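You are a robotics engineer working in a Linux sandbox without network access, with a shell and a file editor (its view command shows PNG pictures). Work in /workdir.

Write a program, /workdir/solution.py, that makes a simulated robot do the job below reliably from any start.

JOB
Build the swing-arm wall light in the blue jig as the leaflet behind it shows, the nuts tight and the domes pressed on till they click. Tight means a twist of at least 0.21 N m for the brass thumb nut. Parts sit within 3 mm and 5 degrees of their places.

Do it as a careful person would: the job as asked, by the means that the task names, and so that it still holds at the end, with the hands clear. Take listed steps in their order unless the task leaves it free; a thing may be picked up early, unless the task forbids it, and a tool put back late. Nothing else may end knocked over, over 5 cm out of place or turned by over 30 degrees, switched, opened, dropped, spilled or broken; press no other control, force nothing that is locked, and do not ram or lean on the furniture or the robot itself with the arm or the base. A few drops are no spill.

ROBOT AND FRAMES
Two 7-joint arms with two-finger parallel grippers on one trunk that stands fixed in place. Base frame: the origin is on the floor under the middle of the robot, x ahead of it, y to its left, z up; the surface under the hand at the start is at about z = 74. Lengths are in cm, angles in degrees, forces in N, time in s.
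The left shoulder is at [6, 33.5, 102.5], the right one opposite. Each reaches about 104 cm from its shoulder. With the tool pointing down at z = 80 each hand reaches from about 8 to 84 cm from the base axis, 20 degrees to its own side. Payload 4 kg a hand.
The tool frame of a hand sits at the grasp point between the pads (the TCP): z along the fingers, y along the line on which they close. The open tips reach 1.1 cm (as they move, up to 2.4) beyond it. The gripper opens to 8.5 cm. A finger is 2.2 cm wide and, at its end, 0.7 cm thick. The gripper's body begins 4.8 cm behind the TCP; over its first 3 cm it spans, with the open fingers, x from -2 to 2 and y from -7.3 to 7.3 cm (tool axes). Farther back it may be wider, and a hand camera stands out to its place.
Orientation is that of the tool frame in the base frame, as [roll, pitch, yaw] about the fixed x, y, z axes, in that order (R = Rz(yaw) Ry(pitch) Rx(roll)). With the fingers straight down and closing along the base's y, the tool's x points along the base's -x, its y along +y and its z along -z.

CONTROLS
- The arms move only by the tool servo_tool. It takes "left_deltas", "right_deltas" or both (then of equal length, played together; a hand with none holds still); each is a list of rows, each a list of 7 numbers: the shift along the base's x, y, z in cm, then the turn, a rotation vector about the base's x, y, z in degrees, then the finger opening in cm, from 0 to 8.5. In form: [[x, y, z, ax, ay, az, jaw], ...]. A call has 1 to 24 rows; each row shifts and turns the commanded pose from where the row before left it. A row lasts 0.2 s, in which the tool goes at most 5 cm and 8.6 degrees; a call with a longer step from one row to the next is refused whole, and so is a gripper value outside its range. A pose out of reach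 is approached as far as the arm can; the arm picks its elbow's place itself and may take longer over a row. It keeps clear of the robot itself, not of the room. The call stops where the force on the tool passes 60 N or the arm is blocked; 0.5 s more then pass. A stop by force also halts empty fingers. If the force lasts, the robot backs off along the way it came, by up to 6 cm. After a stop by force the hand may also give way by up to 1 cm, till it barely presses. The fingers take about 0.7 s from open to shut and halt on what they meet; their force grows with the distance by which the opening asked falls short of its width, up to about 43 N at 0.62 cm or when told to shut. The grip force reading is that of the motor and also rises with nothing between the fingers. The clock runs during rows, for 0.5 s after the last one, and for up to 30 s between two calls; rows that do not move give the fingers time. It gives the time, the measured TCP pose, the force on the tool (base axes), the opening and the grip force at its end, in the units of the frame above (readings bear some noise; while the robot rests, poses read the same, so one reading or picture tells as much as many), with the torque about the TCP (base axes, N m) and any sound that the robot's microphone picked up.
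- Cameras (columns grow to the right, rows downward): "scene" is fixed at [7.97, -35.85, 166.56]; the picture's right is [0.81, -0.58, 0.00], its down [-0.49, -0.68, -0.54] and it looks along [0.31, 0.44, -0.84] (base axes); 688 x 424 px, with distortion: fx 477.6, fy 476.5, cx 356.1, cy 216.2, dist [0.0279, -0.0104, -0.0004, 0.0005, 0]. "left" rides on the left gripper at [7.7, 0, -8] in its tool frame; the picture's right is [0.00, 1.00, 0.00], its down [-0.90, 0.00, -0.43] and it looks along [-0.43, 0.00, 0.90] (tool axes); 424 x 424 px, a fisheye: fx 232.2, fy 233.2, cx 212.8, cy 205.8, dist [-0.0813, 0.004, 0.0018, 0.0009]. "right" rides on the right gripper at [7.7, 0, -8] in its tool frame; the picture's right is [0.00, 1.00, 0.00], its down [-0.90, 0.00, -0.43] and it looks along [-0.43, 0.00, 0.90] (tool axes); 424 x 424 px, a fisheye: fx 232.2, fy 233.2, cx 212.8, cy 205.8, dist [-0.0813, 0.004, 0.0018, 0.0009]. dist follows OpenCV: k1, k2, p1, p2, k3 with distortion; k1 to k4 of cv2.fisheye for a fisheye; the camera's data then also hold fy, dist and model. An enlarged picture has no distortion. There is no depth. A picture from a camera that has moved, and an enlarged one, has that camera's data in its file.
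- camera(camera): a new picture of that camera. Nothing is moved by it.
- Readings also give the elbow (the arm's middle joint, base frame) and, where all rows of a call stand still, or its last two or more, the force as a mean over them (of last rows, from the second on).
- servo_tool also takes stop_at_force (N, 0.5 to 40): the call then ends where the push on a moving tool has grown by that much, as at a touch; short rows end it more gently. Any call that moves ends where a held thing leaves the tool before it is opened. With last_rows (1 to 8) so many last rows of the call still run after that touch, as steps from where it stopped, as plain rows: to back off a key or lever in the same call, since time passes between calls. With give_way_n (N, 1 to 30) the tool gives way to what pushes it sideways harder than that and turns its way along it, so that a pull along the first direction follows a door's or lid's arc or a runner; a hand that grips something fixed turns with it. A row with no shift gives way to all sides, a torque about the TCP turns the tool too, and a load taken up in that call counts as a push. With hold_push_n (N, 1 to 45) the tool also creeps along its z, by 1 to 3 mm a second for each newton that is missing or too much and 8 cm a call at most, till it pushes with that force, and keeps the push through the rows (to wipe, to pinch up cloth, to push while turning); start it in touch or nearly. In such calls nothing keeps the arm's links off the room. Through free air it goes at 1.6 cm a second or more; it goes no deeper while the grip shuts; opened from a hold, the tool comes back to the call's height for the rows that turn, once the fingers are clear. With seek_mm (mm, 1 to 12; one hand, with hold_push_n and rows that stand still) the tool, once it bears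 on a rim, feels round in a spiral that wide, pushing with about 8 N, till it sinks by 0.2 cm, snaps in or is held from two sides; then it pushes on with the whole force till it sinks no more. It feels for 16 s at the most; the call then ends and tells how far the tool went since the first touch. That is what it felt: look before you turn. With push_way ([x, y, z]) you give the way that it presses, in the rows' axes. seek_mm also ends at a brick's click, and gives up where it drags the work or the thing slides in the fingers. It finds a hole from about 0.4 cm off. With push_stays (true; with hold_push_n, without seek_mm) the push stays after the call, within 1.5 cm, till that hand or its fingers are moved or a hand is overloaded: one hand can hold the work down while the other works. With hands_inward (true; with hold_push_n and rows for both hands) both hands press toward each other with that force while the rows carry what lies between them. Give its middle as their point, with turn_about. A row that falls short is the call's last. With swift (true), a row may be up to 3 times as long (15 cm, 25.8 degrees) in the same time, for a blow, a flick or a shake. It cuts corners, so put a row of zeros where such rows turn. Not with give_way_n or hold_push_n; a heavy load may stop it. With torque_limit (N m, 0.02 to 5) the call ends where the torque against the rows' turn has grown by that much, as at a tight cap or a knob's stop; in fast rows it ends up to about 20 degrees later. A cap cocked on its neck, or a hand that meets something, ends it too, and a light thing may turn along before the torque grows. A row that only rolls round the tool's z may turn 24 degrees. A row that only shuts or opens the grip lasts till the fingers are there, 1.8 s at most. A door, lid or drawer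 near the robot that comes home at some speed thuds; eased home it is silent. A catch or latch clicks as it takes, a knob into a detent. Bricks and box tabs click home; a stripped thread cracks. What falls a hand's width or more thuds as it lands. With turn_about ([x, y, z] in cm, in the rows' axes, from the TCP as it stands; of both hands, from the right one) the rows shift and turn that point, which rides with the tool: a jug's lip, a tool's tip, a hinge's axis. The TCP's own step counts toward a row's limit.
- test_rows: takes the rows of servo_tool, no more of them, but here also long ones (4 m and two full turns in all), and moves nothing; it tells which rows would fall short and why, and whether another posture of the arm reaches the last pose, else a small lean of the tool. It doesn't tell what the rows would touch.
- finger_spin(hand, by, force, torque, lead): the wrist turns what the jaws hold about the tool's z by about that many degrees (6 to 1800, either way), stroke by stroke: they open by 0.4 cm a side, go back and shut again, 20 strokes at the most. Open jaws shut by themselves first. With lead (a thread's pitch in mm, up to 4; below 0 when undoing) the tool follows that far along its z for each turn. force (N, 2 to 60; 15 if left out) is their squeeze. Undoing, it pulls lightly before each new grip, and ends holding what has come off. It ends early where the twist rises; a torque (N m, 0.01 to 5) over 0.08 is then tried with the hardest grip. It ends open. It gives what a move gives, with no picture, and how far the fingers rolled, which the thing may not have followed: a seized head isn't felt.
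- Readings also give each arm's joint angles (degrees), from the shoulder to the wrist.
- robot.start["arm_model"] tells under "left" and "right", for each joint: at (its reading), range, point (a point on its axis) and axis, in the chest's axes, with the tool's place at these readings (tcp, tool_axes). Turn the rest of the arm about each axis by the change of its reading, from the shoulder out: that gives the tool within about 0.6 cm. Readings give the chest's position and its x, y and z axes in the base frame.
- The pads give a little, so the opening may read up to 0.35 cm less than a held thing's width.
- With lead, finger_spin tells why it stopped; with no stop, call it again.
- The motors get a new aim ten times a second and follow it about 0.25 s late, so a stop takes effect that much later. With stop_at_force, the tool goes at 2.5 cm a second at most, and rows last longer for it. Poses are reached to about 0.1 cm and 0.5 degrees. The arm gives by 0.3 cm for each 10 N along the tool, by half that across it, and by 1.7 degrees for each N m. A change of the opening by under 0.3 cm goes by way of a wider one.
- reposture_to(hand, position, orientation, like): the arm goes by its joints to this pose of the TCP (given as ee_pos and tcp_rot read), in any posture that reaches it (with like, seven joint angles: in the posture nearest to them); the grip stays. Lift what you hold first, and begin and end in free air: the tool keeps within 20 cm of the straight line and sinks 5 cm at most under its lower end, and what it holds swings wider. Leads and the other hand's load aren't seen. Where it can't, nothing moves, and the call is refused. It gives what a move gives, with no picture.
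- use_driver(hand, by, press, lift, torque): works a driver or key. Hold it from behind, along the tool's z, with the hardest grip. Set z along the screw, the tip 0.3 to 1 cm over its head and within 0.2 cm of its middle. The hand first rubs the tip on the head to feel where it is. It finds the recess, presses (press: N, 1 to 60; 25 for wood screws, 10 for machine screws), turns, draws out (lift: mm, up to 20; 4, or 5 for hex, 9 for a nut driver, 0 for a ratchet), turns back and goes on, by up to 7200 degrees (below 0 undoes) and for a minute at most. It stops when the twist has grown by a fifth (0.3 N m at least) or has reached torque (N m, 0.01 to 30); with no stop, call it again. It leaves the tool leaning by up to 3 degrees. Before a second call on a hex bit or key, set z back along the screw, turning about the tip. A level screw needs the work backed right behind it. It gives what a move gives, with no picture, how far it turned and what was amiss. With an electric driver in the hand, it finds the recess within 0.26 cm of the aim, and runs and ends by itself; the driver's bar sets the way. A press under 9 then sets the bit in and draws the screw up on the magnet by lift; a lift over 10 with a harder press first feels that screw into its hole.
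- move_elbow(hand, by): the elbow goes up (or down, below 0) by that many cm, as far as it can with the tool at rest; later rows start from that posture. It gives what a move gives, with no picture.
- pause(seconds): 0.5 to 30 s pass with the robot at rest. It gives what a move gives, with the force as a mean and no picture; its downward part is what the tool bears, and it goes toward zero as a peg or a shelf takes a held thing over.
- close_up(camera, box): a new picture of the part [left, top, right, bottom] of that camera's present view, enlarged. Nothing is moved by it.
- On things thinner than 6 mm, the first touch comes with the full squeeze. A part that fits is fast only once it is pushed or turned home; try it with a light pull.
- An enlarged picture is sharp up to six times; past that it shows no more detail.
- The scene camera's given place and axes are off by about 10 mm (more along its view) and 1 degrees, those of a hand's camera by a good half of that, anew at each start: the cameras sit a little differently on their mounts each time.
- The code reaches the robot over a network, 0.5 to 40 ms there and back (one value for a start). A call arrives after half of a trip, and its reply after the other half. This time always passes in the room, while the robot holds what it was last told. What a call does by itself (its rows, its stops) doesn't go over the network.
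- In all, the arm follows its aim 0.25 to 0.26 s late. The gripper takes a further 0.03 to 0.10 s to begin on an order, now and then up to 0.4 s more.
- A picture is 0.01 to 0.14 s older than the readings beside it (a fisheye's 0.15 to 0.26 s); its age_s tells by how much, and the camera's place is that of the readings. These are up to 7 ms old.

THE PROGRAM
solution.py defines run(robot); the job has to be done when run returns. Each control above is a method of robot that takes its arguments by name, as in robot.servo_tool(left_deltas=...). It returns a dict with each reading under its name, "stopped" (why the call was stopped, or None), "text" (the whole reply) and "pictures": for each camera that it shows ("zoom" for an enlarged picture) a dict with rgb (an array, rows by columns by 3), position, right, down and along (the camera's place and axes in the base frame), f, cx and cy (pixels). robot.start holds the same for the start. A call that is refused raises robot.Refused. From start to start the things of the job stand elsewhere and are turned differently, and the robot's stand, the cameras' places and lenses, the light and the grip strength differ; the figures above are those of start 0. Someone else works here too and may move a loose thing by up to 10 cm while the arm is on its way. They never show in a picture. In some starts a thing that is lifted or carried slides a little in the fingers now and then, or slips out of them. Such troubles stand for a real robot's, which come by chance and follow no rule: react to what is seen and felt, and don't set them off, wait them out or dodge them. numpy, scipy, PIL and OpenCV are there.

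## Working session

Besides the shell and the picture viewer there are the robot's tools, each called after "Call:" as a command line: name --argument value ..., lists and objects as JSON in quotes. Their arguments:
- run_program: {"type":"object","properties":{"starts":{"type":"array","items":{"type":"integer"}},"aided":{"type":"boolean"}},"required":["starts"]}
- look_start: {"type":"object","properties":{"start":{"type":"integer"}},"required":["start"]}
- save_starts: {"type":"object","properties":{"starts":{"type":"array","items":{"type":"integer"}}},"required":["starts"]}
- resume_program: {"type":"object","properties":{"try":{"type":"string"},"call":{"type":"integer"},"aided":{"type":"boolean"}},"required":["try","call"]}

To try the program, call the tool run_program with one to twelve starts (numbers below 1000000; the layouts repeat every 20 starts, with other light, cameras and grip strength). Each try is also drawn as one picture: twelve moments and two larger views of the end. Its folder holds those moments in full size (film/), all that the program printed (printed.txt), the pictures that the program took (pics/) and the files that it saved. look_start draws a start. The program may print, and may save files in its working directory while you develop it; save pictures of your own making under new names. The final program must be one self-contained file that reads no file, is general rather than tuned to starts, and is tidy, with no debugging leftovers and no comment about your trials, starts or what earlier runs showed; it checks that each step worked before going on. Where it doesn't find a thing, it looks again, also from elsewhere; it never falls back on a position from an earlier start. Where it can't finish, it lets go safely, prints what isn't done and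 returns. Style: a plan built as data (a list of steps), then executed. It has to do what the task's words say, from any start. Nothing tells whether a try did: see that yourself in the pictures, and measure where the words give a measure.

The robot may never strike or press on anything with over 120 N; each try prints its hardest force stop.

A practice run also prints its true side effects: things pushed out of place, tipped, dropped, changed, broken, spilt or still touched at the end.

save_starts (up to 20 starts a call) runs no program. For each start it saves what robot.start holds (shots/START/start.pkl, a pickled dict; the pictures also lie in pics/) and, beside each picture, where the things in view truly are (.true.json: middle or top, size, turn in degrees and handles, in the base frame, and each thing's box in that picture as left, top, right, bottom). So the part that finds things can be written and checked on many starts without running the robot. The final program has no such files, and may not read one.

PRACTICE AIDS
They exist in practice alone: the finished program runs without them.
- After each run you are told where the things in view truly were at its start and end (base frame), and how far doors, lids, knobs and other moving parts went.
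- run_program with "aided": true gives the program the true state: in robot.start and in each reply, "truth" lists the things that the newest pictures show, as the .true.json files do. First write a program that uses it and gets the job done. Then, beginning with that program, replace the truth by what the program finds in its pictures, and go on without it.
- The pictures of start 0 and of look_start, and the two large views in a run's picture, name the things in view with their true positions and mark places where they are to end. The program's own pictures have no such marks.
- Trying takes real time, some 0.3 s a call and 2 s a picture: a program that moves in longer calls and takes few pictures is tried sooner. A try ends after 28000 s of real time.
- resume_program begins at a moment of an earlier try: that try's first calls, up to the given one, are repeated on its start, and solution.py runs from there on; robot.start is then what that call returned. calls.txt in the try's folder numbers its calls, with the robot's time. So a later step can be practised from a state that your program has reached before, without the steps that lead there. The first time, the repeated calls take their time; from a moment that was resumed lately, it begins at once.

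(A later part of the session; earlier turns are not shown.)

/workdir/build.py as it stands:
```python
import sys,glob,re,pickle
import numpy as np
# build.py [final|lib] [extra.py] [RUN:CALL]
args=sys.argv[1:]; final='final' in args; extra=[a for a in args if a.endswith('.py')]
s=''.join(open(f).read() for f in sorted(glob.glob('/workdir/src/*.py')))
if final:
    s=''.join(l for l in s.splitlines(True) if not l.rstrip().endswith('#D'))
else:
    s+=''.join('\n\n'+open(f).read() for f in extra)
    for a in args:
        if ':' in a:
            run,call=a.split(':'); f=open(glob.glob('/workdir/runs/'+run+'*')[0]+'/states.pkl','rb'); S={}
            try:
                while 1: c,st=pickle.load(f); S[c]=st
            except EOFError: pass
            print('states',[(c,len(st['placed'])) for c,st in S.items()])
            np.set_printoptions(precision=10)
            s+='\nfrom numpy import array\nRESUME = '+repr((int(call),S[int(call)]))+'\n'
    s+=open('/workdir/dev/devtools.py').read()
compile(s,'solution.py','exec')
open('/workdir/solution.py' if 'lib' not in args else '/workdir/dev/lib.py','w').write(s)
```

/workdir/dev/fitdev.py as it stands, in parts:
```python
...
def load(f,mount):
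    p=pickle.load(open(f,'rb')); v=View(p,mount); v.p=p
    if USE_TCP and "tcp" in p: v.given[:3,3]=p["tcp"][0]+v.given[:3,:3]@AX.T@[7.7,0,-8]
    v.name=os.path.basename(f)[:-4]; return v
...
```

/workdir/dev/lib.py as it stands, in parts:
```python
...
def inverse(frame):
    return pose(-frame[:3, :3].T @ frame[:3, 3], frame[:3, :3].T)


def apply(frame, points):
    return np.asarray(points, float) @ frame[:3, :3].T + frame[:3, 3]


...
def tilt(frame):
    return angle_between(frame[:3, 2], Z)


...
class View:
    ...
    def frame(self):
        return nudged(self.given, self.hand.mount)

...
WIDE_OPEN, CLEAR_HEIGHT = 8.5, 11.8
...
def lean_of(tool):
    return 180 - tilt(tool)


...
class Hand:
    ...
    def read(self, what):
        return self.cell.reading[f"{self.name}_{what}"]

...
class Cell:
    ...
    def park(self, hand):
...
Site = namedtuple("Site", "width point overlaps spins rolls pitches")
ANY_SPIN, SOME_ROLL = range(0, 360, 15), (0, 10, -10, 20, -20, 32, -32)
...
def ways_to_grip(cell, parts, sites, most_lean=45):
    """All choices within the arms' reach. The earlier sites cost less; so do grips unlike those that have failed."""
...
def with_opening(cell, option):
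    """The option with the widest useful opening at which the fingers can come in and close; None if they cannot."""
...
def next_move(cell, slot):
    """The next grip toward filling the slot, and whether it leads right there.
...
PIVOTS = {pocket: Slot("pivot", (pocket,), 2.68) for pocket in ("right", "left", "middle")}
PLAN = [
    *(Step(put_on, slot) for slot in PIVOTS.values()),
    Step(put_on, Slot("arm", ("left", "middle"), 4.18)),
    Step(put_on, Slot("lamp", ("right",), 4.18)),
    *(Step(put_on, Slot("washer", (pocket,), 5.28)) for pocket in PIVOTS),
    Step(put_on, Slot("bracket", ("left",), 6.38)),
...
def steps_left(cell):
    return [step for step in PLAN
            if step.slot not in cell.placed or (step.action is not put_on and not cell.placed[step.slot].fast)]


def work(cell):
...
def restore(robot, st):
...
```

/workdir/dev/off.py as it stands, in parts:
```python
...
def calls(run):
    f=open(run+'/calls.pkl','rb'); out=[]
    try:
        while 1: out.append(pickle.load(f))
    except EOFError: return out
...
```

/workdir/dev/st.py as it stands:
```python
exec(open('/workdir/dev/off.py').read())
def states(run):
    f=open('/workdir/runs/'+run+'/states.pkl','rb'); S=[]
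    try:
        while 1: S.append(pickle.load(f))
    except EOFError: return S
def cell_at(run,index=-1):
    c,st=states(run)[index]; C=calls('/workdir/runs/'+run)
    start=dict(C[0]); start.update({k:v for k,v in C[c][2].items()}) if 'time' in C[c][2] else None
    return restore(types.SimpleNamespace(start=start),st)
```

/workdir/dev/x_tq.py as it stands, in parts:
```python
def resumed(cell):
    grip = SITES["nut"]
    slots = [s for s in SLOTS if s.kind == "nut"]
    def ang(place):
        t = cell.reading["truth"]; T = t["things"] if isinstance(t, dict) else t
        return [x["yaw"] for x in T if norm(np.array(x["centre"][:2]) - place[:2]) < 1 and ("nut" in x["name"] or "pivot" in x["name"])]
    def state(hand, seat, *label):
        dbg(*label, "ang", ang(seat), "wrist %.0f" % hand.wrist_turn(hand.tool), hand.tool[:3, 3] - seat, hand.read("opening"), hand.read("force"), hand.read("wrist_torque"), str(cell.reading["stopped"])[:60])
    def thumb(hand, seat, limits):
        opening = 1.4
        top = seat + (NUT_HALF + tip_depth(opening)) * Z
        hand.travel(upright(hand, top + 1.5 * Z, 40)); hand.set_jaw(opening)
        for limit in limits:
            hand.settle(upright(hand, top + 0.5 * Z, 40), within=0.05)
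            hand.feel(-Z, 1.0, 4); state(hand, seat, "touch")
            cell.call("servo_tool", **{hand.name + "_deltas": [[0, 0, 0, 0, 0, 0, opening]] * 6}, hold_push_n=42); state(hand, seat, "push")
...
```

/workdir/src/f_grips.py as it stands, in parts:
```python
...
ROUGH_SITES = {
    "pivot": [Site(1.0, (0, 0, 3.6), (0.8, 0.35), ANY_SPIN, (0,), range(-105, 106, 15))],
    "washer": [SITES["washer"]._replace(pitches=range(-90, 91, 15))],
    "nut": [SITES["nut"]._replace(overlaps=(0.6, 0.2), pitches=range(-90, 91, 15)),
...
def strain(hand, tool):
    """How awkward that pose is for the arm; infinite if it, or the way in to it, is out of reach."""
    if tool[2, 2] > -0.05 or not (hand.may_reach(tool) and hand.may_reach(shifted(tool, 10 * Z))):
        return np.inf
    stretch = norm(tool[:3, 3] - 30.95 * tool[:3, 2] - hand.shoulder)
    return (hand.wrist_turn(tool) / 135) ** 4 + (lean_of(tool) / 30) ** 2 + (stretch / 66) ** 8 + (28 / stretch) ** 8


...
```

View /workdir/view/r120.png

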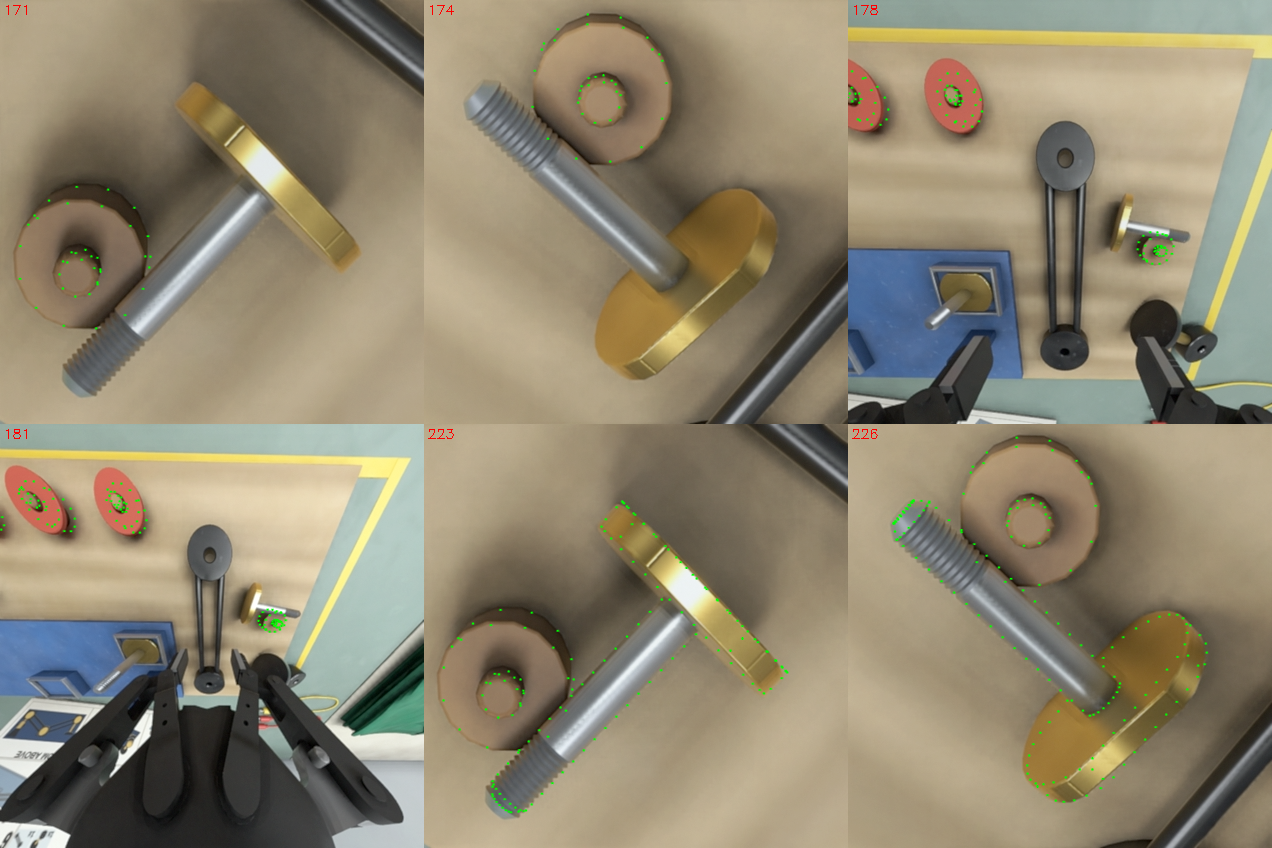

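```bash
cd /workdir; cat > dev/w4.py <<'EOF'
exec(open('/workdir/dev/st.py').read())
start=dict(calls('/workdir/runs/031_start60')[0])
for st in pickle.load(open('/tmp/st120.pkl','rb')):
    cell=restore(types.SimpleNamespace(start=start),st)
    part=next(p for p in cell.loose if p.kind=='pivot')
    cands=[Site(1.0,(0,0,z),(0.8,0.35),ANY_SPIN,(0,),range(-105,106,15)) for z in (1.9,2.2,2.6,3.6,5.2,5.8)]
    cands+=[Site(4.72,(0,0,0.3),(0.6,),(0,180),(0,),range(-105,106,15)),Site(3.7,(0,0,0.3),(0.6,),(90,270),(0,),range(-105,106,15))]
    for site in cands:
        o=ways_to_grip(cell,[part],[site],85); ok=[x for x in map(lambda a: with_opening(cell,a),o) if x]
        print(site.width,site.point,len(o),len(ok),sorted({(round(lean_of(x.grip)),round(lean_of(part.frame@x.grip))) for x in ok})[:8],flush=True)
    print()
EOF
timeout 570 python3 dev/w4.py
```

```text
1.0 (0, 0, 1.9) 204 30 [(30, 58), (30, 63), (30, 69), (45, 40), (45, 46), (45, 54), (45, 63), (60, 27)]
1.0 (0, 0, 2.2) 204 32 [(30, 63), (45, 54), (45, 63), (60, 35), (60, 47), (60, 59), (75, 15), (75, 29)]
1.0 (0, 0, 2.6) 204 20 [(45, 54), (60, 47), (75, 15), (75, 29), (75, 43), (90, 7), (90, 14), (90, 29)]
1.0 (0, 0, 3.6) 204 0 []
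1.0 (0, 0, 5.2) 204 30 [(30, 58), (30, 63), (45, 40), (45, 46), (45, 54), (45, 63), (45, 74), (60, 35)]
1.0 (0, 0, 5.8) 200 75 [(15, 69), (15, 71), (15, 73), (15, 76), (30, 54), (30, 55), (30, 58), (30, 63)]
4.72 (0, 0, 0.3) 14 10 [(45, 39), (60, 24), (75, 9), (90, 7), (105, 21)]
3.7 (0, 0, 0.3) 6 0 []

1.0 (0, 0, 1.9) 188 20 [(45, 49), (45, 56), (45, 65), (60, 30), (60, 37), (60, 47), (60, 59), (75, 28)]
1.0 (0, 0, 2.2) 192 12 [(45, 56), (45, 65), (60, 59), (75, 42), (75, 56), (90, 25)]
1.0 (0, 0, 2.6) 192 6 [(60, 59), (75, 56), (90, 25)]
1.0 (0, 0, 3.6) 188 0 []
1.0 (0, 0, 5.2) 190 12 [(45, 65), (60, 47), (60, 59), (75, 42), (75, 56), (75, 70)]
1.0 (0, 0, 5.8) 186 24 [(30, 61), (30, 66), (45, 44), (45, 49), (45, 56), (45, 65), (60, 37), (60, 47)]
4.72 (0, 0, 0.3) 14 6 [(75, 24), (90, 20), (105, 26)]
3.7 (0, 0, 0.3) 8 0 []
```

```bash
cd /workdir; python3 - <<'EOF'
p='src/f_grips.py'; s=open(p).read()
old='''    "pivot": [Site(1.0, (0, 0, 3.6), (0.8, 0.35), ANY_SPIN, (0,), range(-105, 106, 15))],
'''
new='''    "pivot": [*(Site(1.0, (0, 0, z), (0.8, 0.35), ANY_SPIN, (0,), range(-105, 106, 15)) for z in (3.6, 2.0, 5.3)),
              Site(4.72, (0, 0, 0.3), (0.6,), (0, 180), (0,), range(-105, 106, 15))],
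'''
assert old in s; open(p,'w').write(s.replace(old,new))
EOF
python3 build.py lib
cat > dev/w5.py <<'EOF'
exec(open('/workdir/dev/st.py').read())
start=dict(calls('/workdir/runs/031_start60')[0])
S=pickle.load(open('/tmp/st120.pkl','rb'))
for st in S:
    cell=restore(types.SimpleNamespace(start=start),st); t=_time.process_time()
    ch,direct=next_move(cell,PIVOTS['middle']); print('->',ch.part.kind,ch.hand.name,direct,ch.site.point,ch.opening,lean_of(ch.part.frame@ch.grip),lean_of(ch.grip),apply(inverse(cell.jig),ch.target[:3,3]),tilt(ch.target),'%.0fs'%(_time.process_time()-t))
st=S[1]
for d,n in zip(st['hands'],('left','right')):
    d['lens']=json.load(open('/workdir/runs/033_start120/pics/000_%s.json'%n)); print(d['shoulder'],d['lens'])
open('/tmp/x_120.py','w').write('from numpy import array\nRESUME = '+repr((226,st))+'''
def resumed(cell):
    for hand in cell.hands: hand.aim, hand.jaw = hand.tool, WIDE_OPEN
    del PLAN[4:]
    work(cell)
    for hand in cell.hands: cell.park(hand)
    print("left:", steps_left(cell))
''')
EOF
timeout 500 python3 dev/w5.py; python3 -c "
import pickle; s=pickle.load(open('shots/0/start.pkl','rb')); print({k:v for k,v in s['pictures']['left'].items() if k!='rgb'})"; grep -o "np\.[a-z0-9]*" /tmp/x_120.py | sort | uniq -c
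```

```text
-> pivot left False (0, 0, 2.0) 3.0 26.700239454094486 59.999999999999986 [-18.93  36.52   1.39] 40.00000000000001 6s
-> pivot left False (0, 0, 2.0) 3.0 36.89718651659953 59.999999999999986 [-18.42  37.42   1.51] 40.00000000000001 6s
[5.71, 33.44, 102.48] {'position': [37.81, 29.6, 113.64], 'right': [-0.0014, 1.0, -0.0004], 'down': [0.902, 0.0014, 0.4319], 'along': [0.4319, 0.0002, -0.902], 'f': 232.2, 'cx': 212.8, 'cy': 205.8, 'fy': 233.2, 'dist': [-0.0813, 0.004, 0.0018, 0.0009], 'model': 'fisheye', 'age_s': 0.185}
[6.1499999999999995, -33.52, 102.48] {'position': [43.11, -19.22, 111.11], 'right': [-0.001, 1.0, 0.0002], 'down': [0.9026, 0.0008, 0.4306], 'along': [0.4306, 0.0006, -0.9026], 'f': 232.2, 'cx': 212.8, 'cy': 205.8, 'fy': 233.2, 'dist': [-0.0813, 0.004, 0.0018, 0.0009], 'model': 'fisheye', 'age_s': 0.221}
{'position': array([ 40.78,  24.51, 112.87]), 'right': array([0.001, 1.   , 0.   ]), 'down': array([ 9.029e-01, -9.000e-04,  4.300e-01]), 'along': array([ 4.300e-01, -3.000e-04, -9.029e-01]), 'f': 232.2, 'cx': 212.8, 'cy': 205.8, 'fy': 233.2, 'dist': array([-0.0813,  0.004 ,  0.0018,  0.0009]), 'model': 'fisheye', 'age_s': 0.213}
```

```bash
cd /workdir; python3 build.py /tmp/x_120.py; tail -c 300 solution.py
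```

```text
       if "RESUME" in globals():
            rec.count = RESUME[0]; _VIEWS[0] = 500
            globals().get("resumed", work)(restore(rec, RESUME[1]))
        else:
            _run(rec)
        print("real time %.0f s, cpu %.0f s, %d views" % (_time.time() - _T0, _time.process_time(), _VIEWS[0]))
```

Call:
resume_program --try "033_start120" --call 226

```text
start 120: the program ran to its end; ended at 527 s after 106 calls; force stops 0; side effects: none; picture: runs/034_start120/film.png
truly, at the start (base frame, cm): short twin-rod arm middle [50.3, 36.0, 76.1], turned -180.0 degrees; short twin-rod arm middle [50.3, -17.0, 76.1], turned -180.0 degrees; black wall bracket middle [57.6, 49.4, 76.5], turned 150.0 degrees; black lamp head middle [47.5, -28.5, 77.0], turned 143.0 degrees; flat-sided brass pivot middle [43.4, 42.3, 78.3], turned -7.0 degrees; red friction washer middle [37.0, 28.0, 76.6], turned -90.0 degrees; flat-sided brass pivot middle [43.7, 20.7, 78.3], turned -90.0 degrees; red friction washer middle [37.0, 20.7, 76.6], turned -90.0 degrees; flat-sided brass pivot middle [43.7, 13.4, 78.3], turned -90.0 degrees; red friction washer middle [37.0, 13.4, 76.6], turned -90.0 degrees; brass thumb nut middle [34.9, 7.1, 75.8], turned 77.0 degrees; brass dome middle [43.5, 5.6, 76.3], turned -90.0 degrees; brass thumb nut middle [36.7, -1.7, 75.8], turned -90.0 degrees; brass dome middle [43.5, -1.7, 76.3], turned -90.0 degrees; brass thumb nut middle [36.7, -9.0, 75.8], turned -90.0 degrees; brass dome middle [43.5, -9.0, 76.3], turned -90.0 degrees
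truly, at the end (base frame, cm): short twin-rod arm middle [55.7, 17.8, 79.4], turned 115.0 degrees; short twin-rod arm middle [50.3, -17.0, 76.1], turned 180.0 degrees; black wall bracket middle [57.6, 49.4, 76.5], turned 150.0 degrees; black lamp head middle [47.5, -28.5, 77.0], turned 143.0 degrees; flat-sided brass pivot middle [59.5, 9.5, 81.0], turned -90.0 degrees; red friction washer middle [37.0, 28.0, 76.6], turned -90.0 degrees; flat-sided brass pivot middle [51.6, 26.8, 81.0], turned -90.0 degrees; red friction washer middle [37.0, 20.7, 76.6], turned -90.0 degrees; flat-sided brass pivot middle [51.5, -7.7, 81.0], turned -90.0 degrees; red friction washer middle [37.0, 13.4, 76.6], turned -90.0 degrees; brass thumb nut middle [34.9, 7.1, 75.8], turned 76.0 degrees; brass dome middle [43.5, 5.6, 76.3], turned -90.0 degrees; brass thumb nut middle [36.7, -1.7, 75.8], turned -90.0 degrees; brass dome middle [43.5, -1.7, 76.3], turned -90.0 degrees; brass thumb nut middle [36.7, -9.0, 75.8], turned -90.0 degrees; brass dome middle [43.5, -9.0, 76.3], turned -90.0 degrees
left: []
real time 359 s, cpu 45 s, 519 views
```

```bash
cd /workdir; cut -c1-200 runs/034_start120/log.txt | grep -v settled
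```

```text
[227 368s] PICK pivot left [45.63 43.52 77.32] 5.988 3.000 (0, 0, 2.0) 135.000 [-42.43 -42.43   0.  ] lean 37
[232 376s]    track 501 pivot [45.69 43.62 77.55] 84.103 25.580 0.850
[232 376s]    replan [ 0.06 -0.57 -0.04] [-22.95   2.73  17.16]
[233 376s] PICK pivot left [45.69 43.62 77.55] 5.658 3.000 (0, 0, 2.0) 165.000 [-15.53 -57.96   0.  ] lean 33
[236 381s]    track 502 pivot [45.66 43.73 77.64] 83.501 29.150 0.851
[239 383s]    track 503 pivot [45.68 43.7  77.58] 83.670 38.381 0.874
[242 389s]    gripped pivot 0.950 35.900 [-0.13  0.07  0.06] [ 0.2   0.17 -0.05] [-0.2, -0.5, -0.1]
[243 390s] PUT DOWN pivot [39.37 45.49 79.01] tilt 40
[245 397s]    short: left [-0.03 -0.1  -0.38] [-0.09  0.16  0.24] [-57.9, 32.2, -29.3, 138.0, -42.4, -0.1, 91.7] stopped in row 14 (left hand): the force on the tool changed by as much as was asked; t
[245 397s]    lowered pivot left 0.190 [0.04 0.1 ] [-0.3, -0.1, 0.5] [0.04, -0.01, 0.0]
[273 427s]    missing {} 41
[273 427s] survey pivot 0.88 [37.9 46.2 78.3] 0; arm 0.93 [49.3 35.9 76.1] 0; arm 0.92 [ 50.2 -17.   76.1] 0; lamp 0.81 [ 47.5 -28.5  77. ] 29; washer 0.85 [37.  28.1 76.6] 0; washer 0.81 [36.9 13.4 7
[276 459s] PICK pivot left [37.91 46.23 78.34] 7.715 3.000 (0, 0, 4.6) 0.000 [ 0. -0.  0.] lean 0
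[279 462s]    track 512 pivot [37.89 46.27 78.34] 0.001 171.529 0.964
[282 464s]    track 513 pivot [37.89 46.27 78.34] 0.001 171.497 0.954
[286 470s]    gripped pivot 0.950 35.600 [-0.09  0.04 -0.03] [-0.  -0.   0.2] [0.0, -0.2, -0.6]
[287 471s] STEP pivot ('middle',) 2.680
[290 477s]    held 514 pivot moved [ 0.07 -0.06 -0.11] [-0.26  0.    0.04] 0.885
[298 485s]    short: left [-0.03 -0.07 -0.37] [ 0.27 -0.01 -0.24] [24.7, 48.3, 2.0, 71.9, -1.3, 60.1, -22.6] stopped in row 7 (left hand): the force on the tool changed by as much as was asked; the co
[298 485s]    lowered pivot left 0.114 [0.04 0.03] [-0.3, 0.1, 1.0] [-0.01, 0.02, 0.0]
[302 488s]    confirm 515 pivot ('middle',) [-0.04  0.01  0.  ] [-0.02 -0.01  0.01] 0.919 0.660
[303 488s] PICK arm left [49.28 35.89 76.09] 4.396 5.600 (1.5, 0, 0) 0.000 [ 0. -0.  0.] lean 0
[306 491s]    track 516 arm [49.29 35.85 76.09] 0.000 -179.389 0.922
[309 493s]    track 517 arm [49.3  35.85 76.09] 0.001 -179.337 0.914
[313 499s]    gripped arm 3.600 36.200 [-0.11  0.03 -0.01] [-0.1   0.1  -0.14] [0.0, -0.7, -1.3]
[314 500s] STEP arm ('left', 'middle') 4.180
[317 505s]    held 518 arm moved [ 0.04 -0.04 -0.09] [-0.71 -0.6  -0.37] 0.834
[317 505s]    pivot 518 [0. 0.] 0.000 False 0
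[317 505s]    pivot 518 [-0.03 -0.01] 0.085 True 0.600
[326 519s]    short: left [-0.05  0.12 -0.3 ] [0.13 0.28 0.22] [33.1, 46.1, 26.6, 87.3, -24.0, 53.2, -113.5] stopped in row 13 (left hand): the force on the tool changed by as much as was asked; the c
[326 519s]    lowered arm left 0.091 [ 0.1  -0.04] [-0.3, -0.2, 1.0] [-0.09, -0.08, -0.06]
[330 522s]    confirm 519 arm ('left', 'middle') [ 0.06  0.01 -0.07] [-0.07  0.03  0.03] 0.841 0.450
[330 522s]    pivot 519 [ 0.01 -0.01] 0.211 True 0.621
[330 522s]    pivot 519 [-0.03 -0.01] 0.113 True 0.363
```

```bash
cd /workdir; python3 build.py final; python3 dev/lint.py; diff solution.py dev/final_032.py; cp solution.py dev/final_035.py
```

```text
undefined []
unused []
long []
1240,1241c1240
<     "pivot": [*(Site(1.0, (0, 0, z), (0.8, 0.35), ANY_SPIN, (0,), range(-105, 106, 15)) for z in (3.6, 2.0, 5.3)),
<               Site(4.72, (0, 0, 0.3), (0.6,), (0, 180), (0,), range(-105, 106, 15))],
---
>     "pivot": [Site(1.0, (0, 0, 3.6), (0.8, 0.35), ANY_SPIN, (0,), range(-105, 106, 15))],
```

Call:
run_program --starts '[130,131,132,133,134,135,136,137,138,139]'

```text
start 130: the program ran to its end; ended at 958 s after 637 calls; force stops 0; side effects: none; picture: runs/035_start130/film.png
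truly, at the start (base frame, cm): short twin-rod arm middle [50.3, 36.0, 76.1], turned -180.0 degrees; short twin-rod arm middle [50.3, -17.0, 76.1], turned -180.0 degrees; black wall bracket middle [62.1, 48.5, 76.6], turned 139.0 degrees; black lamp head middle [52.3, -33.1, 76.4], turned 38.0 degrees; flat-sided brass pivot middle [40.1, 44.9, 78.3], turned -81.0 degrees; red friction washer middle [37.0, 28.0, 76.6], turned -90.0 degrees; flat-sided brass pivot middle [43.7, 20.7, 78.3], turned -90.0 degrees; red friction washer middle [37.0, 20.7, 76.6], turned -90.0 degrees; flat-sided brass pivot middle [31.6, 37.3, 77.8], turned -64.0 degrees; red friction washer middle [37.0, 13.4, 76.6], turned -90.0 degrees; brass thumb nut middle [36.7, 5.6, 75.8], turned -90.0 degrees; brass dome middle [43.5, 5.6, 76.3], turned -90.0 degrees; brass thumb nut middle [36.7, -1.7, 75.8], turned -90.0 degrees; brass dome middle [43.5, -1.7, 76.3], turned -90.0 degrees; brass thumb nut middle [35.7, -7.4, 75.8], turned -12.0 degrees; brass dome middle [43.5, -9.0, 76.3], turned -90.0 degrees
truly, at the end (base frame, cm): short twin-rod arm middle [55.5, 17.9, 79.4], turned 115.0 degrees; short twin-rod arm middle [55.5, 1.3, 81.6], turned -115.0 degrees; black wall bracket middle [54.6, 26.7, 81.6], turned -91.0 degrees; black lamp head middle [56.3, -7.6, 79.4], turned -90.0 degrees; flat-sided brass pivot middle [51.4, 26.7, 81.0], turned -93.0 degrees; red friction washer middle [51.4, 26.8, 80.5], turned -89.0 degrees; flat-sided brass pivot middle [51.5, -7.6, 81.0], turned -92.0 degrees; red friction washer middle [59.5, 9.5, 80.5], turned -90.0 degrees; flat-sided brass pivot middle [59.4, 9.6, 81.0], turned 87.0 degrees; red friction washer middle [51.4, -7.6,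 80.5], turned -90.0 degrees; brass thumb nut middle [51.4, 26.7, 83.1], turned -106.0 degrees; brass dome middle [51.4, 26.7, 83.8], turned -87.0 degrees; brass thumb nut middle [59.4, 9.6, 83.1], turned -106.0 degrees; brass dome middle [59.4, 9.6, 83.8], turned -96.0 degrees; brass thumb nut middle [51.5, -7.6, 83.1], turned -33.0 degrees; brass dome middle [51.5, -7.6, 83.8], turned -91.0 degrees

start 131: the program ran to its end; ended at 1090 s after 748 calls; force stops 0; side effects: none; picture: runs/035_start131/film.png
truly, at the start (base frame, cm): short twin-rod arm middle [45.3, 21.0, 76.1], turned 180.0 degrees; short twin-rod arm middle [45.3, -32.0, 76.1], turned 180.0 degrees; black wall bracket middle [43.7, 33.7, 76.6], turned -140.0 degrees; black lamp head middle [51.3, -45.0, 77.3], turned -136.0 degrees; flat-sided brass pivot middle [26.3, 20.3, 77.6], turned -94.0 degrees; red friction washer middle [32.0, 13.0, 76.6], turned -90.0 degrees; flat-sided brass pivot middle [38.7, 5.7, 78.3], turned -90.0 degrees; red friction washer middle [32.0, 5.7, 76.6], turned -90.0 degrees; flat-sided brass pivot middle [33.7, 28.3, 78.3], turned -74.0 degrees; red friction washer middle [32.0, -1.6, 76.6], turned -90.0 degrees; brass thumb nut middle [31.7, -9.4, 75.8], turned -90.0 degrees; brass dome middle [38.5, -9.4, 76.3], turned -90.0 degrees; brass thumb nut middle [31.7, -16.7, 75.8], turned -90.0 degrees; brass dome middle [38.5, -16.7, 76.3], turned -90.0 degrees; brass thumb nut middle [31.7, -24.0, 75.8], turned -90.0 degrees; brass dome middle [38.5, -24.0, 76.3], turned -90.0 degrees
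truly, at the end (base frame, cm): short twin-rod arm middle [50.6, 2.9, 79.4], turned 115.0 degrees; short twin-rod arm middle [50.5, -13.8, 81.6], turned -115.0 degrees; black wall bracket middle [49.7, 11.7, 81.6], turned -92.0 degrees; black lamp head middle [51.2, -22.6, 79.4], turned -89.0 degrees; flat-sided brass pivot middle [54.5, -5.5, 81.0], turned 87.0 degrees; red friction washer middle [46.5, 11.8, 80.5], turned -88.0 degrees; flat-sided brass pivot middle [46.5, -22.7, 81.0], turned -93.0 degrees; red friction washer middle [54.4, -5.5, 80.5], turned -89.0 degrees; flat-sided brass pivot middle [46.5, 11.7, 81.0], turned -92.0 degrees; red friction washer middle [46.4, -22.7, 80.5], turned -89.0 degrees; brass thumb nut middle [46.5, 11.7, 83.1], turned -109.0 degrees; brass dome middle [46.5, 11.7, 83.8], turned -92.0 degrees; brass thumb nut middle [46.5, -22.7, 83.1], turned -109.0 degrees; brass dome middle [54.5, -5.5, 83.8], turned -92.0 degrees; brass thumb nut middle [54.5, -5.5, 83.1], turned -105.0 degrees; brass dome middle [46.5, -22.7, 83.8], turned -88.0 degrees
put on the nut (right): the nut has slipped out of the fingers

start 132: the program ran to its end; ended at 993 s after 657 calls; force stops 0; side effects: none; picture: runs/035_start132/film.png
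truly, at the start (base frame, cm): short twin-rod arm middle [55.3, 36.0, 76.1], turned 180.0 degrees; short twin-rod arm middle [55.3, -17.0, 76.1], turned 180.0 degrees; black wall bracket middle [55.7, 44.5, 78.0], turned -90.0 degrees; black lamp head middle [66.6, -30.9, 76.5], turned 16.0 degrees; flat-sided brass pivot middle [58.4, 52.3, 77.1], turned 47.0 degrees; red friction washer middle [42.0, 28.0, 76.6], turned -90.0 degrees; flat-sided brass pivot middle [39.1, 34.3, 78.3], turned -113.0 degrees; red friction washer middle [42.0, 20.7, 76.6], turned -90.0 degrees; flat-sided brass pivot middle [48.7, 13.4, 78.3], turned -90.0 degrees; red friction washer middle [42.0, 13.4, 76.6], turned -90.0 degrees; brass thumb nut middle [41.7, 5.6, 75.8], turned -90.0 degrees; brass dome middle [48.5, 5.6, 76.3], turned -90.0 degrees; brass thumb nut middle [41.7, -1.7, 75.8], turned -90.0 degrees; brass dome middle [48.5, -1.7, 76.3], turned -90.0 degrees; brass thumb nut middle [41.7, -9.0, 75.8], turned -90.0 degrees; brass dome middle [48.5, -9.0, 76.3], turned -90.0 degrees
truly, at the end (base frame, cm): short twin-rod arm middle [60.6, 17.9, 79.4], turned 115.0 degrees; short twin-rod arm middle [60.5, 1.2, 81.6], turned -115.0 degrees; black wall bracket middle [59.6, 26.7, 81.6], turned -91.0 degrees; black lamp head middle [61.2, -7.6, 79.4], turned -90.0 degrees; flat-sided brass pivot middle [64.5, 9.6, 81.0], turned 87.0 degrees; red friction washer middle [56.5, 26.8, 80.5], turned -93.0 degrees; flat-sided brass pivot middle [56.5, 26.7, 81.0], turned -92.0 degrees; red friction washer middle [64.5, 9.5, 80.5], turned -92.0 degrees; flat-sided brass pivot middle [56.5, -7.7, 81.0], turned -93.0 degrees; red friction washer middle [56.4, -7.6, 80.5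], turned -94.0 degrees; brass thumb nut middle [56.5, 26.7, 83.1], turned -104.0 degrees; brass dome middle [56.5, 26.7, 83.8], turned -89.0 degrees; brass thumb nut middle [64.5, 9.6, 83.1], turned -107.0 degrees; brass dome middle [64.5, 9.6, 83.8], turned -89.0 degrees; brass thumb nut middle [56.5, -7.7, 83.1], turned -107.0 degrees; brass dome middle [56.5, -7.7, 83.8], turned -95.0 degrees

start 133: the program ran to its end; ended at 1243 s after 724 calls; force stops 0; side effects: none; picture: runs/035_start133/film.png
truly, at the start (base frame, cm): short twin-rod arm middle [50.3, 26.0, 76.1], turned -180.0 degrees; short twin-rod arm middle [50.3, -27.0, 76.1], turned -180.0 degrees; black wall bracket middle [55.1, 41.4, 76.5], turned -115.0 degrees; black lamp head middle [57.1, -40.8, 77.2], turned -139.0 degrees; flat-sided brass pivot middle [43.7, 18.0, 78.3], turned -90.0 degrees; red friction washer middle [37.0, 18.0, 76.6], turned -90.0 degrees; flat-sided brass pivot middle [43.7, 10.7, 78.3], turned -90.0 degrees; red friction washer middle [37.0, 10.7, 76.6], turned -90.0 degrees; flat-sided brass pivot middle [43.7, 3.4, 78.3], turned -90.0 degrees; red friction washer middle [37.0, 3.4, 76.6], turned -90.0 degrees; brass thumb nut middle [36.7, -4.4, 75.8], turned -90.0 degrees; brass dome middle [43.5, -4.4, 76.3], turned -90.0 degrees; brass thumb nut middle [36.7, -11.7, 75.8], turned -90.0 degrees; brass dome middle [43.5, -11.7, 76.3], turned -90.0 degrees; brass thumb nut middle [38.1, -17.8, 75.8], turned 99.0 degrees; brass dome middle [43.5, -19.0, 76.3], turned -90.0 degrees
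truly, at the end (base frame, cm): short twin-rod arm middle [55.6, 7.9, 79.4], turned 115.0 degrees; short twin-rod arm middle [55.6, -8.8, 81.6], turned -115.0 degrees; black wall bracket middle [54.7, 16.7, 81.6], turned -92.0 degrees; black lamp head middle [56.3, -17.6, 79.4], turned -90.0 degrees; flat-sided brass pivot middle [51.5, 16.7, 81.0], turned -92.0 degrees; red friction washer middle [51.5, 16.8, 80.5], turned -89.0 degrees; flat-sided brass pivot middle [59.5, -0.4, 81.0], turned -93.0 degrees; red friction washer middle [59.5, -0.5, 80.5], turned -87.0 degrees; flat-sided brass pivot middle [51.5, -17.7, 81.0], turned -92.0 degrees; red friction washer middle [51.4, -17.7, 80.5], turned -89.0 degrees; brass thumb nut middle [51.5, 16.7, 83.1], turned -113.0 degrees; brass dome middle [51.5, 16.7, 83.8], turned -88.0 degrees; brass thumb nut middle [59.5, -0.4, 83.1], turned -104.0 degrees; brass dome middle [59.5, -0.4, 83.8], turned -85.0 degrees; brass thumb nut middle [51.5, -17.7, 83.1], turned 82.0 degrees; brass dome middle [51.5, -17.7, 83.8], turned -96.0 degrees
put on the nut (left): the nut has slipped out of the fingers

start 134: the program ran to its end; ended at 984 s after 669 calls; force stops 0; side effects: none; picture: runs/035_start134/film.png
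truly, at the start (base frame, cm): short twin-rod arm middle [50.3, 26.0, 76.1], turned -180.0 degrees; short twin-rod arm middle [50.3, -27.0, 76.1], turned -180.0 degrees; black wall bracket middle [45.9, 39.7, 76.6], turned 119.0 degrees; black lamp head middle [57.9, -40.9, 76.5], turned -34.0 degrees; flat-sided brass pivot middle [43.7, 18.0, 78.3], turned -90.0 degrees; red friction washer middle [37.0, 18.0, 76.6], turned -90.0 degrees; flat-sided brass pivot middle [43.7, 10.7, 78.3], turned -90.0 degrees; red friction washer middle [37.0, 10.7, 76.6], turned -90.0 degrees; flat-sided brass pivot middle [43.7, 3.4, 78.3], turned -90.0 degrees; red friction washer middle [37.0, 3.4, 76.6], turned -90.0 degrees; brass thumb nut middle [35.4, -6.0, 75.8], turned 5.0 degrees; brass dome middle [43.5, -4.4, 76.3], turned -90.0 degrees; brass thumb nut middle [36.7, -11.7, 75.8], turned -90.0 degrees; brass dome middle [43.5, -11.7, 76.3], turned -90.0 degrees; brass thumb nut middle [34.9, -17.3, 75.8], turned -98.0 degrees; brass dome middle [43.5, -19.0, 76.3], turned -90.0 degrees
truly, at the end (base frame, cm): short twin-rod arm middle [55.7, 7.8, 79.4], turned 115.0 degrees; short twin-rod arm middle [55.6, -8.8, 81.6], turned -115.0 degrees; black wall bracket middle [54.7, 16.7, 81.6], turned -90.0 degrees; black lamp head middle [56.3, -17.6, 79.4], turned -90.0 degrees; flat-sided brass pivot middle [51.5, 16.7, 81.0], turned -92.0 degrees; red friction washer middle [51.5, 16.7, 80.5], turned -87.0 degrees; flat-sided brass pivot middle [59.5, -0.5, 81.0], turned -93.0 degrees; red friction washer middle [59.5, -0.5, 80.5], turned -88.0 degrees; flat-sided brass pivot middle [51.5, -17.7, 81.0], turned -92.0 degrees; red friction washer middle [51.5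, -17.7, 80.5], turned -90.0 degrees; brass thumb nut middle [51.5, 16.7, 83.1], turned -14.0 degrees; brass dome middle [51.5, 16.7, 83.8], turned -95.0 degrees; brass thumb nut middle [51.5, -17.7, 83.1], turned -109.0 degrees; brass dome middle [59.5, -0.5, 83.8], turned -94.0 degrees; brass thumb nut middle [59.5, -0.5, 83.1], turned -115.0 degrees; brass dome middle [51.5, -17.7, 83.8], turned -94.0 degrees

start 135: the program ran to its end; ended at 993 s after 662 calls; force stops 0; side effects: none; picture: runs/035_start135/film.png
truly, at the start (base frame, cm): short twin-rod arm middle [50.3, 21.0, 76.1], turned -180.0 degrees; short twin-rod arm middle [50.3, -32.0, 76.1], turned -180.0 degrees; black wall bracket middle [39.0, 31.7, 77.1], turned -107.0 degrees; black lamp head middle [53.1, -47.4, 76.5], turned -124.0 degrees; flat-sided brass pivot middle [43.7, 13.0, 78.3], turned -90.0 degrees; red friction washer middle [37.0, 13.0, 76.6], turned -90.0 degrees; flat-sided brass pivot middle [53.8, 31.4, 78.3], turned -81.0 degrees; red friction washer middle [37.0, 5.7, 76.6], turned -90.0 degrees; flat-sided brass pivot middle [43.7, -1.6, 78.3], turned -90.0 degrees; red friction washer middle [37.0, -1.6, 76.6], turned -90.0 degrees; brass thumb nut middle [35.4, -9.1, 75.8], turned -104.0 degrees; brass dome middle [43.5, -9.4, 76.3], turned -90.0 degrees; brass thumb nut middle [36.7, -16.7, 75.8], turned -90.0 degrees; brass dome middle [43.5, -16.7, 76.3], turned -90.0 degrees; brass thumb nut middle [36.7, -24.0, 75.8], turned -90.0 degrees; brass dome middle [43.5, -24.0, 76.3], turned -90.0 degrees
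truly, at the end (base frame, cm): short twin-rod arm middle [55.6, 2.8, 79.4], turned 115.0 degrees; short twin-rod arm middle [55.6, -13.8, 81.6], turned -115.0 degrees; black wall bracket middle [54.7, 11.7, 81.6], turned -90.0 degrees; black lamp head middle [56.3, -22.6, 79.4], turned -90.0 degrees; flat-sided brass pivot middle [51.5, 11.7, 81.0], turned -92.0 degrees; red friction washer middle [51.6, 11.7, 80.5], turned -90.0 degrees; flat-sided brass pivot middle [59.5, -5.5, 81.0], turned -93.0 degrees; red friction washer middle [59.5, -5.5, 80.5], turned -89.0 degrees; flat-sided brass pivot middle [51.5, -22.7, 81.0], turned -92.0 degrees; red friction washer middle [51.5, -22.6, 80.5], turned -90.0 degrees; brass thumb nut middle [51.5, 11.7, 83.1], turned -120.0 degrees; brass dome middle [51.5, 11.7, 83.8], turned -95.0 degrees; brass thumb nut middle [59.5, -5.5, 83.1], turned -107.0 degrees; brass dome middle [59.5, -5.5, 83.8], turned -86.0 degrees; brass thumb nut middle [51.5, -22.7, 83.1], turned -107.0 degrees; brass dome middle [51.5, -22.7, 83.8], turned -90.0 degrees

start 136: the program ran to its end; ended at 978 s after 623 calls; force stops 0; side effects: none; picture: runs/035_start136/film.png
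truly, at the start (base frame, cm): short twin-rod arm middle [55.3, 36.0, 76.1], turned 180.0 degrees; short twin-rod arm middle [55.3, -17.0, 76.1], turned 180.0 degrees; black wall bracket middle [63.2, 47.4, 76.7], turned 163.0 degrees; black lamp head middle [67.0, -29.4, 76.7], turned -26.0 degrees; flat-sided brass pivot middle [40.8, 42.5, 78.3], turned 2.0 degrees; red friction washer middle [42.0, 28.0, 76.6], turned -90.0 degrees; flat-sided brass pivot middle [48.7, 20.7, 78.3], turned -90.0 degrees; red friction washer middle [42.0, 20.7, 76.6], turned -90.0 degrees; flat-sided brass pivot middle [36.4, 34.2, 77.7], turned -76.0 degrees; red friction washer middle [42.0, 13.4, 76.6], turned -90.0 degrees; brass thumb nut middle [41.7, 5.6, 75.8], turned -90.0 degrees; brass dome middle [48.5, 5.6, 76.3], turned -90.0 degrees; brass thumb nut middle [40.8, -3.0, 75.8], turned 120.0 degrees; brass dome middle [48.5, -1.7, 76.3], turned -90.0 degrees; brass thumb nut middle [41.7, -9.0, 75.8], turned -90.0 degrees; brass dome middle [48.5, -9.0, 76.3], turned -90.0 degrees
truly, at the end (base frame, cm): short twin-rod arm middle [60.7, 17.8, 79.4], turned 115.0 degrees; short twin-rod arm middle [60.6, 1.2, 81.6], turned -115.0 degrees; black wall bracket middle [59.7, 26.7, 81.6], turned -90.0 degrees; black lamp head middle [61.3, -7.7, 79.4], turned -90.0 degrees; flat-sided brass pivot middle [56.5, 26.6, 81.0], turned -92.0 degrees; red friction washer middle [56.5, 26.7, 80.5], turned -93.0 degrees; flat-sided brass pivot middle [56.5, -7.7, 81.0], turned -92.0 degrees; red friction washer middle [64.5, 9.5, 80.5], turned -92.0 degrees; flat-sided brass pivot middle [64.5, 9.5, 81.0], turned -93.0 degrees; red friction washer middle [56.4, -7.7, 80.5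], turned -90.0 degrees; brass thumb nut middle [56.5, 26.6, 83.1], turned -112.0 degrees; brass dome middle [56.5, 26.6, 83.8], turned -93.0 degrees; brass thumb nut middle [64.5, 9.5, 83.1], turned 99.0 degrees; brass dome middle [64.5, 9.5, 83.8], turned -90.0 degrees; brass thumb nut middle [56.5, -7.7, 83.1], turned -106.0 degrees; brass dome middle [56.5, -7.7, 83.8], turned -83.0 degrees

start 137: the program ran to its end; ended at 1414 s after 702 calls; force stops 0; side effects: none; picture: runs/035_start137/film.png
truly, at the start (base frame, cm): short twin-rod arm middle [50.3, 31.0, 76.1], turned -180.0 degrees; short twin-rod arm middle [50.3, -22.0, 76.1], turned -180.0 degrees; black wall bracket middle [50.7, 39.5, 78.0], turned -90.0 degrees; black lamp head middle [45.2, -35.4, 76.6], turned -117.0 degrees; flat-sided brass pivot middle [40.0, 38.8, 78.3], turned -8.0 degrees; red friction washer middle [37.0, 23.0, 76.6], turned -90.0 degrees; flat-sided brass pivot middle [31.7, 30.7, 77.8], turned 33.0 degrees; red friction washer middle [37.0, 15.7, 76.6], turned -90.0 degrees; flat-sided brass pivot middle [43.7, 8.4, 78.3], turned -90.0 degrees; red friction washer middle [37.0, 8.4, 76.6], turned -90.0 degrees; brass thumb nut middle [38.3, 0.2, 75.8], turned -167.0 degrees; brass dome middle [43.5, 0.6, 76.3], turned -90.0 degrees; brass thumb nut middle [36.7, -6.7, 75.8], turned -90.0 degrees; brass dome middle [43.5, -6.7, 76.3], turned -90.0 degrees; brass thumb nut middle [36.7, -14.0, 75.8], turned -90.0 degrees; brass dome middle [43.5, -14.0, 76.3], turned -90.0 degrees
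truly, at the end (base frame, cm): short twin-rod arm middle [55.6, 12.9, 79.4], turned 115.0 degrees; short twin-rod arm middle [55.5, -3.8, 81.6], turned -115.0 degrees; black wall bracket middle [54.8, 21.7, 81.6], turned -90.0 degrees; black lamp head middle [56.2, -12.7, 79.4], turned -89.0 degrees; flat-sided brass pivot middle [51.5, 21.8, 81.0], turned -93.0 degrees; red friction washer middle [51.5, 21.8, 80.5], turned -93.0 degrees; flat-sided brass pivot middle [59.5, 4.5, 81.0], turned -93.0 degrees; red friction washer middle [59.4, 4.6, 80.5], turned -89.0 degrees; flat-sided brass pivot middle [51.4, -12.7, 81.0], turned -93.0 degrees; red friction washer middle [51.4, -12.6, 80.5], turned -88.0 degrees; brass thumb nut middle [51.5, 21.8, 83.1], turned 178.0 degrees; brass dome middle [51.5, 21.8, 83.8], turned -93.0 degrees; brass thumb nut middle [59.5, 4.5, 83.1], turned -108.0 degrees; brass dome middle [59.5, 4.5, 83.8], turned -93.0 degrees; brass thumb nut middle [51.4, -12.7, 83.1], turned -105.0 degrees; brass dome middle [51.4, -12.7, 83.8], turned -92.0 degrees

start 138: the program ran to its end; ended at 1069 s after 686 calls; force stops 0; side effects: none; picture: runs/035_start138/film.png
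truly, at the start (base frame, cm): short twin-rod arm middle [55.3, 31.0, 76.1], turned 180.0 degrees; short twin-rod arm middle [55.3, -22.0, 76.1], turned 180.0 degrees; black wall bracket middle [52.3, 49.2, 76.5], turned 176.0 degrees; black lamp head middle [47.3, -34.8, 76.6], turned -123.0 degrees; flat-sided brass pivot middle [59.7, 47.6, 77.1], turned -21.0 degrees; red friction washer middle [42.0, 23.0, 76.6], turned -90.0 degrees; flat-sided brass pivot middle [36.4, 31.2, 77.6], turned -92.0 degrees; red friction washer middle [42.0, 15.7, 76.6], turned -90.0 degrees; flat-sided brass pivot middle [48.8, 10.9, 78.3], turned -48.0 degrees; red friction washer middle [42.0, 8.4, 76.6], turned -90.0 degrees; brass thumb nut middle [41.7, 0.6, 75.8], turned -90.0 degrees; brass dome middle [48.5, 0.6, 76.3], turned -90.0 degrees; brass thumb nut middle [41.1, -5.6, 75.8], turned -66.0 degrees; brass dome middle [48.5, -6.7, 76.3], turned -90.0 degrees; brass thumb nut middle [42.6, -15.9, 75.8], turned 104.0 degrees; brass dome middle [48.5, -14.0, 76.3], turned -90.0 degrees
truly, at the end (base frame, cm): short twin-rod arm middle [60.5, 12.9, 79.4], turned 115.0 degrees; short twin-rod arm middle [60.5, -3.8, 81.6], turned -115.0 degrees; black wall bracket middle [59.6, 21.7, 81.6], turned -91.0 degrees; black lamp head middle [61.2, -12.7, 79.4], turned -90.0 degrees; flat-sided brass pivot middle [56.5, 21.7, 81.0], turned -93.0 degrees; red friction washer middle [56.4, 21.8, 80.5], turned -93.0 degrees; flat-sided brass pivot middle [64.5, 4.5, 81.0], turned 87.0 degrees; red friction washer middle [64.4, 4.5, 80.5], turned -89.0 degrees; flat-sided brass pivot middle [56.4, -12.7, 81.0], turned -92.0 degrees; red friction washer middle [56.4, -12.7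, 80.5], turned -90.0 degrees; brass thumb nut middle [56.5, 21.7, 83.1], turned -108.0 degrees; brass dome middle [56.5, 21.7, 83.8], turned -93.0 degrees; brass thumb nut middle [64.5, 4.5, 83.1], turned -85.0 degrees; brass dome middle [64.5, 4.5, 83.8], turned -92.0 degrees; brass thumb nut middle [56.4, -12.7, 83.1], turned 88.0 degrees; brass dome middle [56.4, -12.7, 83.8], turned -93.0 degrees
put on the pivot (right): the pivot is not where it was

start 139: the program ran to its end; ended at 1219 s after 721 calls; force stops 0; side effects: none; picture: runs/035_start139/film.png
truly, at the start (base frame, cm): short twin-rod arm middle [45.3, 31.0, 76.1], turned 180.0 degrees; short twin-rod arm middle [45.3, -22.0, 76.1], turned 180.0 degrees; black wall bracket middle [49.1, 43.4, 76.5], turned 158.0 degrees; black lamp head middle [47.3, -33.2, 77.4], turned 175.0 degrees; flat-sided brass pivot middle [26.5, 31.4, 77.6], turned 90.0 degrees; red friction washer middle [32.0, 23.0, 76.6], turned -90.0 degrees; flat-sided brass pivot middle [38.7, 15.7, 78.3], turned -90.0 degrees; red friction washer middle [32.0, 15.7, 76.6], turned -90.0 degrees; flat-sided brass pivot middle [38.7, 8.4, 78.3], turned -90.0 degrees; red friction washer middle [32.0, 8.4, 76.6], turned -90.0 degrees; brass thumb nut middle [31.7, 0.6, 75.8], turned -90.0 degrees; brass dome middle [38.5, 0.6, 76.3], turned -90.0 degrees; brass thumb nut middle [31.7, -6.7, 75.8], turned -90.0 degrees; brass dome middle [38.5, -6.7, 76.3], turned -90.0 degrees; brass thumb nut middle [31.7, -14.0, 75.8], turned -90.0 degrees; brass dome middle [38.5, -14.0, 76.3], turned -90.0 degrees
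truly, at the end (base frame, cm): short twin-rod arm middle [50.6, 12.9, 79.4], turned 115.0 degrees; short twin-rod arm middle [50.6, -3.8, 81.6], turned -115.0 degrees; black wall bracket middle [49.6, 21.7, 81.6], turned -91.0 degrees; black lamp head middle [51.3, -12.6, 79.4], turned -90.0 degrees; flat-sided brass pivot middle [54.5, 4.6, 81.0], turned 87.0 degrees; red friction washer middle [54.5, 4.6, 80.5], turned -91.0 degrees; flat-sided brass pivot middle [46.5, 21.7, 81.0], turned -93.0 degrees; red friction washer middle [46.5, 21.8, 80.5], turned -89.0 degrees; flat-sided brass pivot middle [46.5, -12.7, 81.0], turned -93.0 degrees; red friction washer middle [46.4, -12.7, 80.5], turned -89.0 degrees; brass thumb nut middle [46.5, 21.7, 83.1], turned -108.0 degrees; brass dome middle [46.5, 21.7, 83.8], turned -93.0 degrees; brass thumb nut middle [54.5, 4.6, 83.1], turned -107.0 degrees; brass dome middle [54.5, 4.6, 83.8], turned -91.0 degrees; brass thumb nut middle [46.5, -12.7, 83.1], turned -105.0 degrees; brass dome middle [46.5, -12.7, 83.8], turned -88.0 degrees
put on the arm (left and middle): the arm is not where it was
```

```bash
cd /workdir; cmp solution.py dev/final_035.py && echo "solution.py = tested build"; for d in runs/035_*; do cmp -s $d/solution.py solution.py || echo "DIFFERENT $d"; echo "$d: printed=[$(tr '\n' ';' < $d/printed.txt)] spins per nut: $(awk '$4=="finger_spin"{ if (last && $1-last>25) {printf "%d ", n; n=0}; n++; last=$1 } END{print n}' $d/calls.txt)"; done; grep -nE "dbg|#D|truth|open\(|pickle|import " solution.py; python3 - <<'EOF'
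from PIL import Image
import glob
print(sorted(glob.glob('/workdir/runs/035_start130/film/*')))
print(Image.open('/workdir/runs/035_start130/film.png').size)
EOF
```

```text
solution.py = tested build
runs/035_start130: printed=[] spins per nut: 1 1 1
runs/035_start131: printed=[put on the nut (right): the nut has slipped out of the fingers;] spins per nut: 1 1 1
runs/035_start132: printed=[] spins per nut: 1 1 1
runs/035_start133: printed=[put on the nut (left): the nut has slipped out of the fingers;] spins per nut: 3 3 1
runs/035_start134: printed=[] spins per nut: 1 1 1
runs/035_start135: printed=[] spins per nut: 1 1 1
runs/035_start136: printed=[] spins per nut: 1 1 1
runs/035_start137: printed=[] spins per nut: 4 4 10
runs/035_start138: printed=[put on the pivot (right): the pivot is not where it was;] spins per nut: 1 1 1
runs/035_start139: printed=[put on the arm (left and middle): the arm is not where it was;] spins per nut: 2 3 1
1:import contextlib
2:import functools
3:import itertools
4:from collections import Counter, namedtuple
6:import cv2
7:import numpy as np
8:from scipy.spatial import ConvexHull
9:from scipy.spatial.transform import Rotation
['/workdir/runs/035_start130/film/00_0s.png', '/workdir/runs/035_start130/film/01_43s.png', '/workdir/runs/035_start130/film/02_68s.png', '/workdir/runs/035_start130/film/03_132s.png', '/workdir/runs/035_start130/film/04_183s.png', '/workdir/runs/035_start130/film/05_226s.png', '/workdir/runs/035_start130/film/06_319s.png', '/workdir/runs/035_start130/film/07_396s.png', '/workdir/runs/035_start130/film/08_554s.png', '/workdir/runs/035_start130/film/09_761s.png', '/workdir/runs/035_start130/film/10_845s.png', '/workdir/runs/035_start130/film/11_958s.png']
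(1280, 1000)
```

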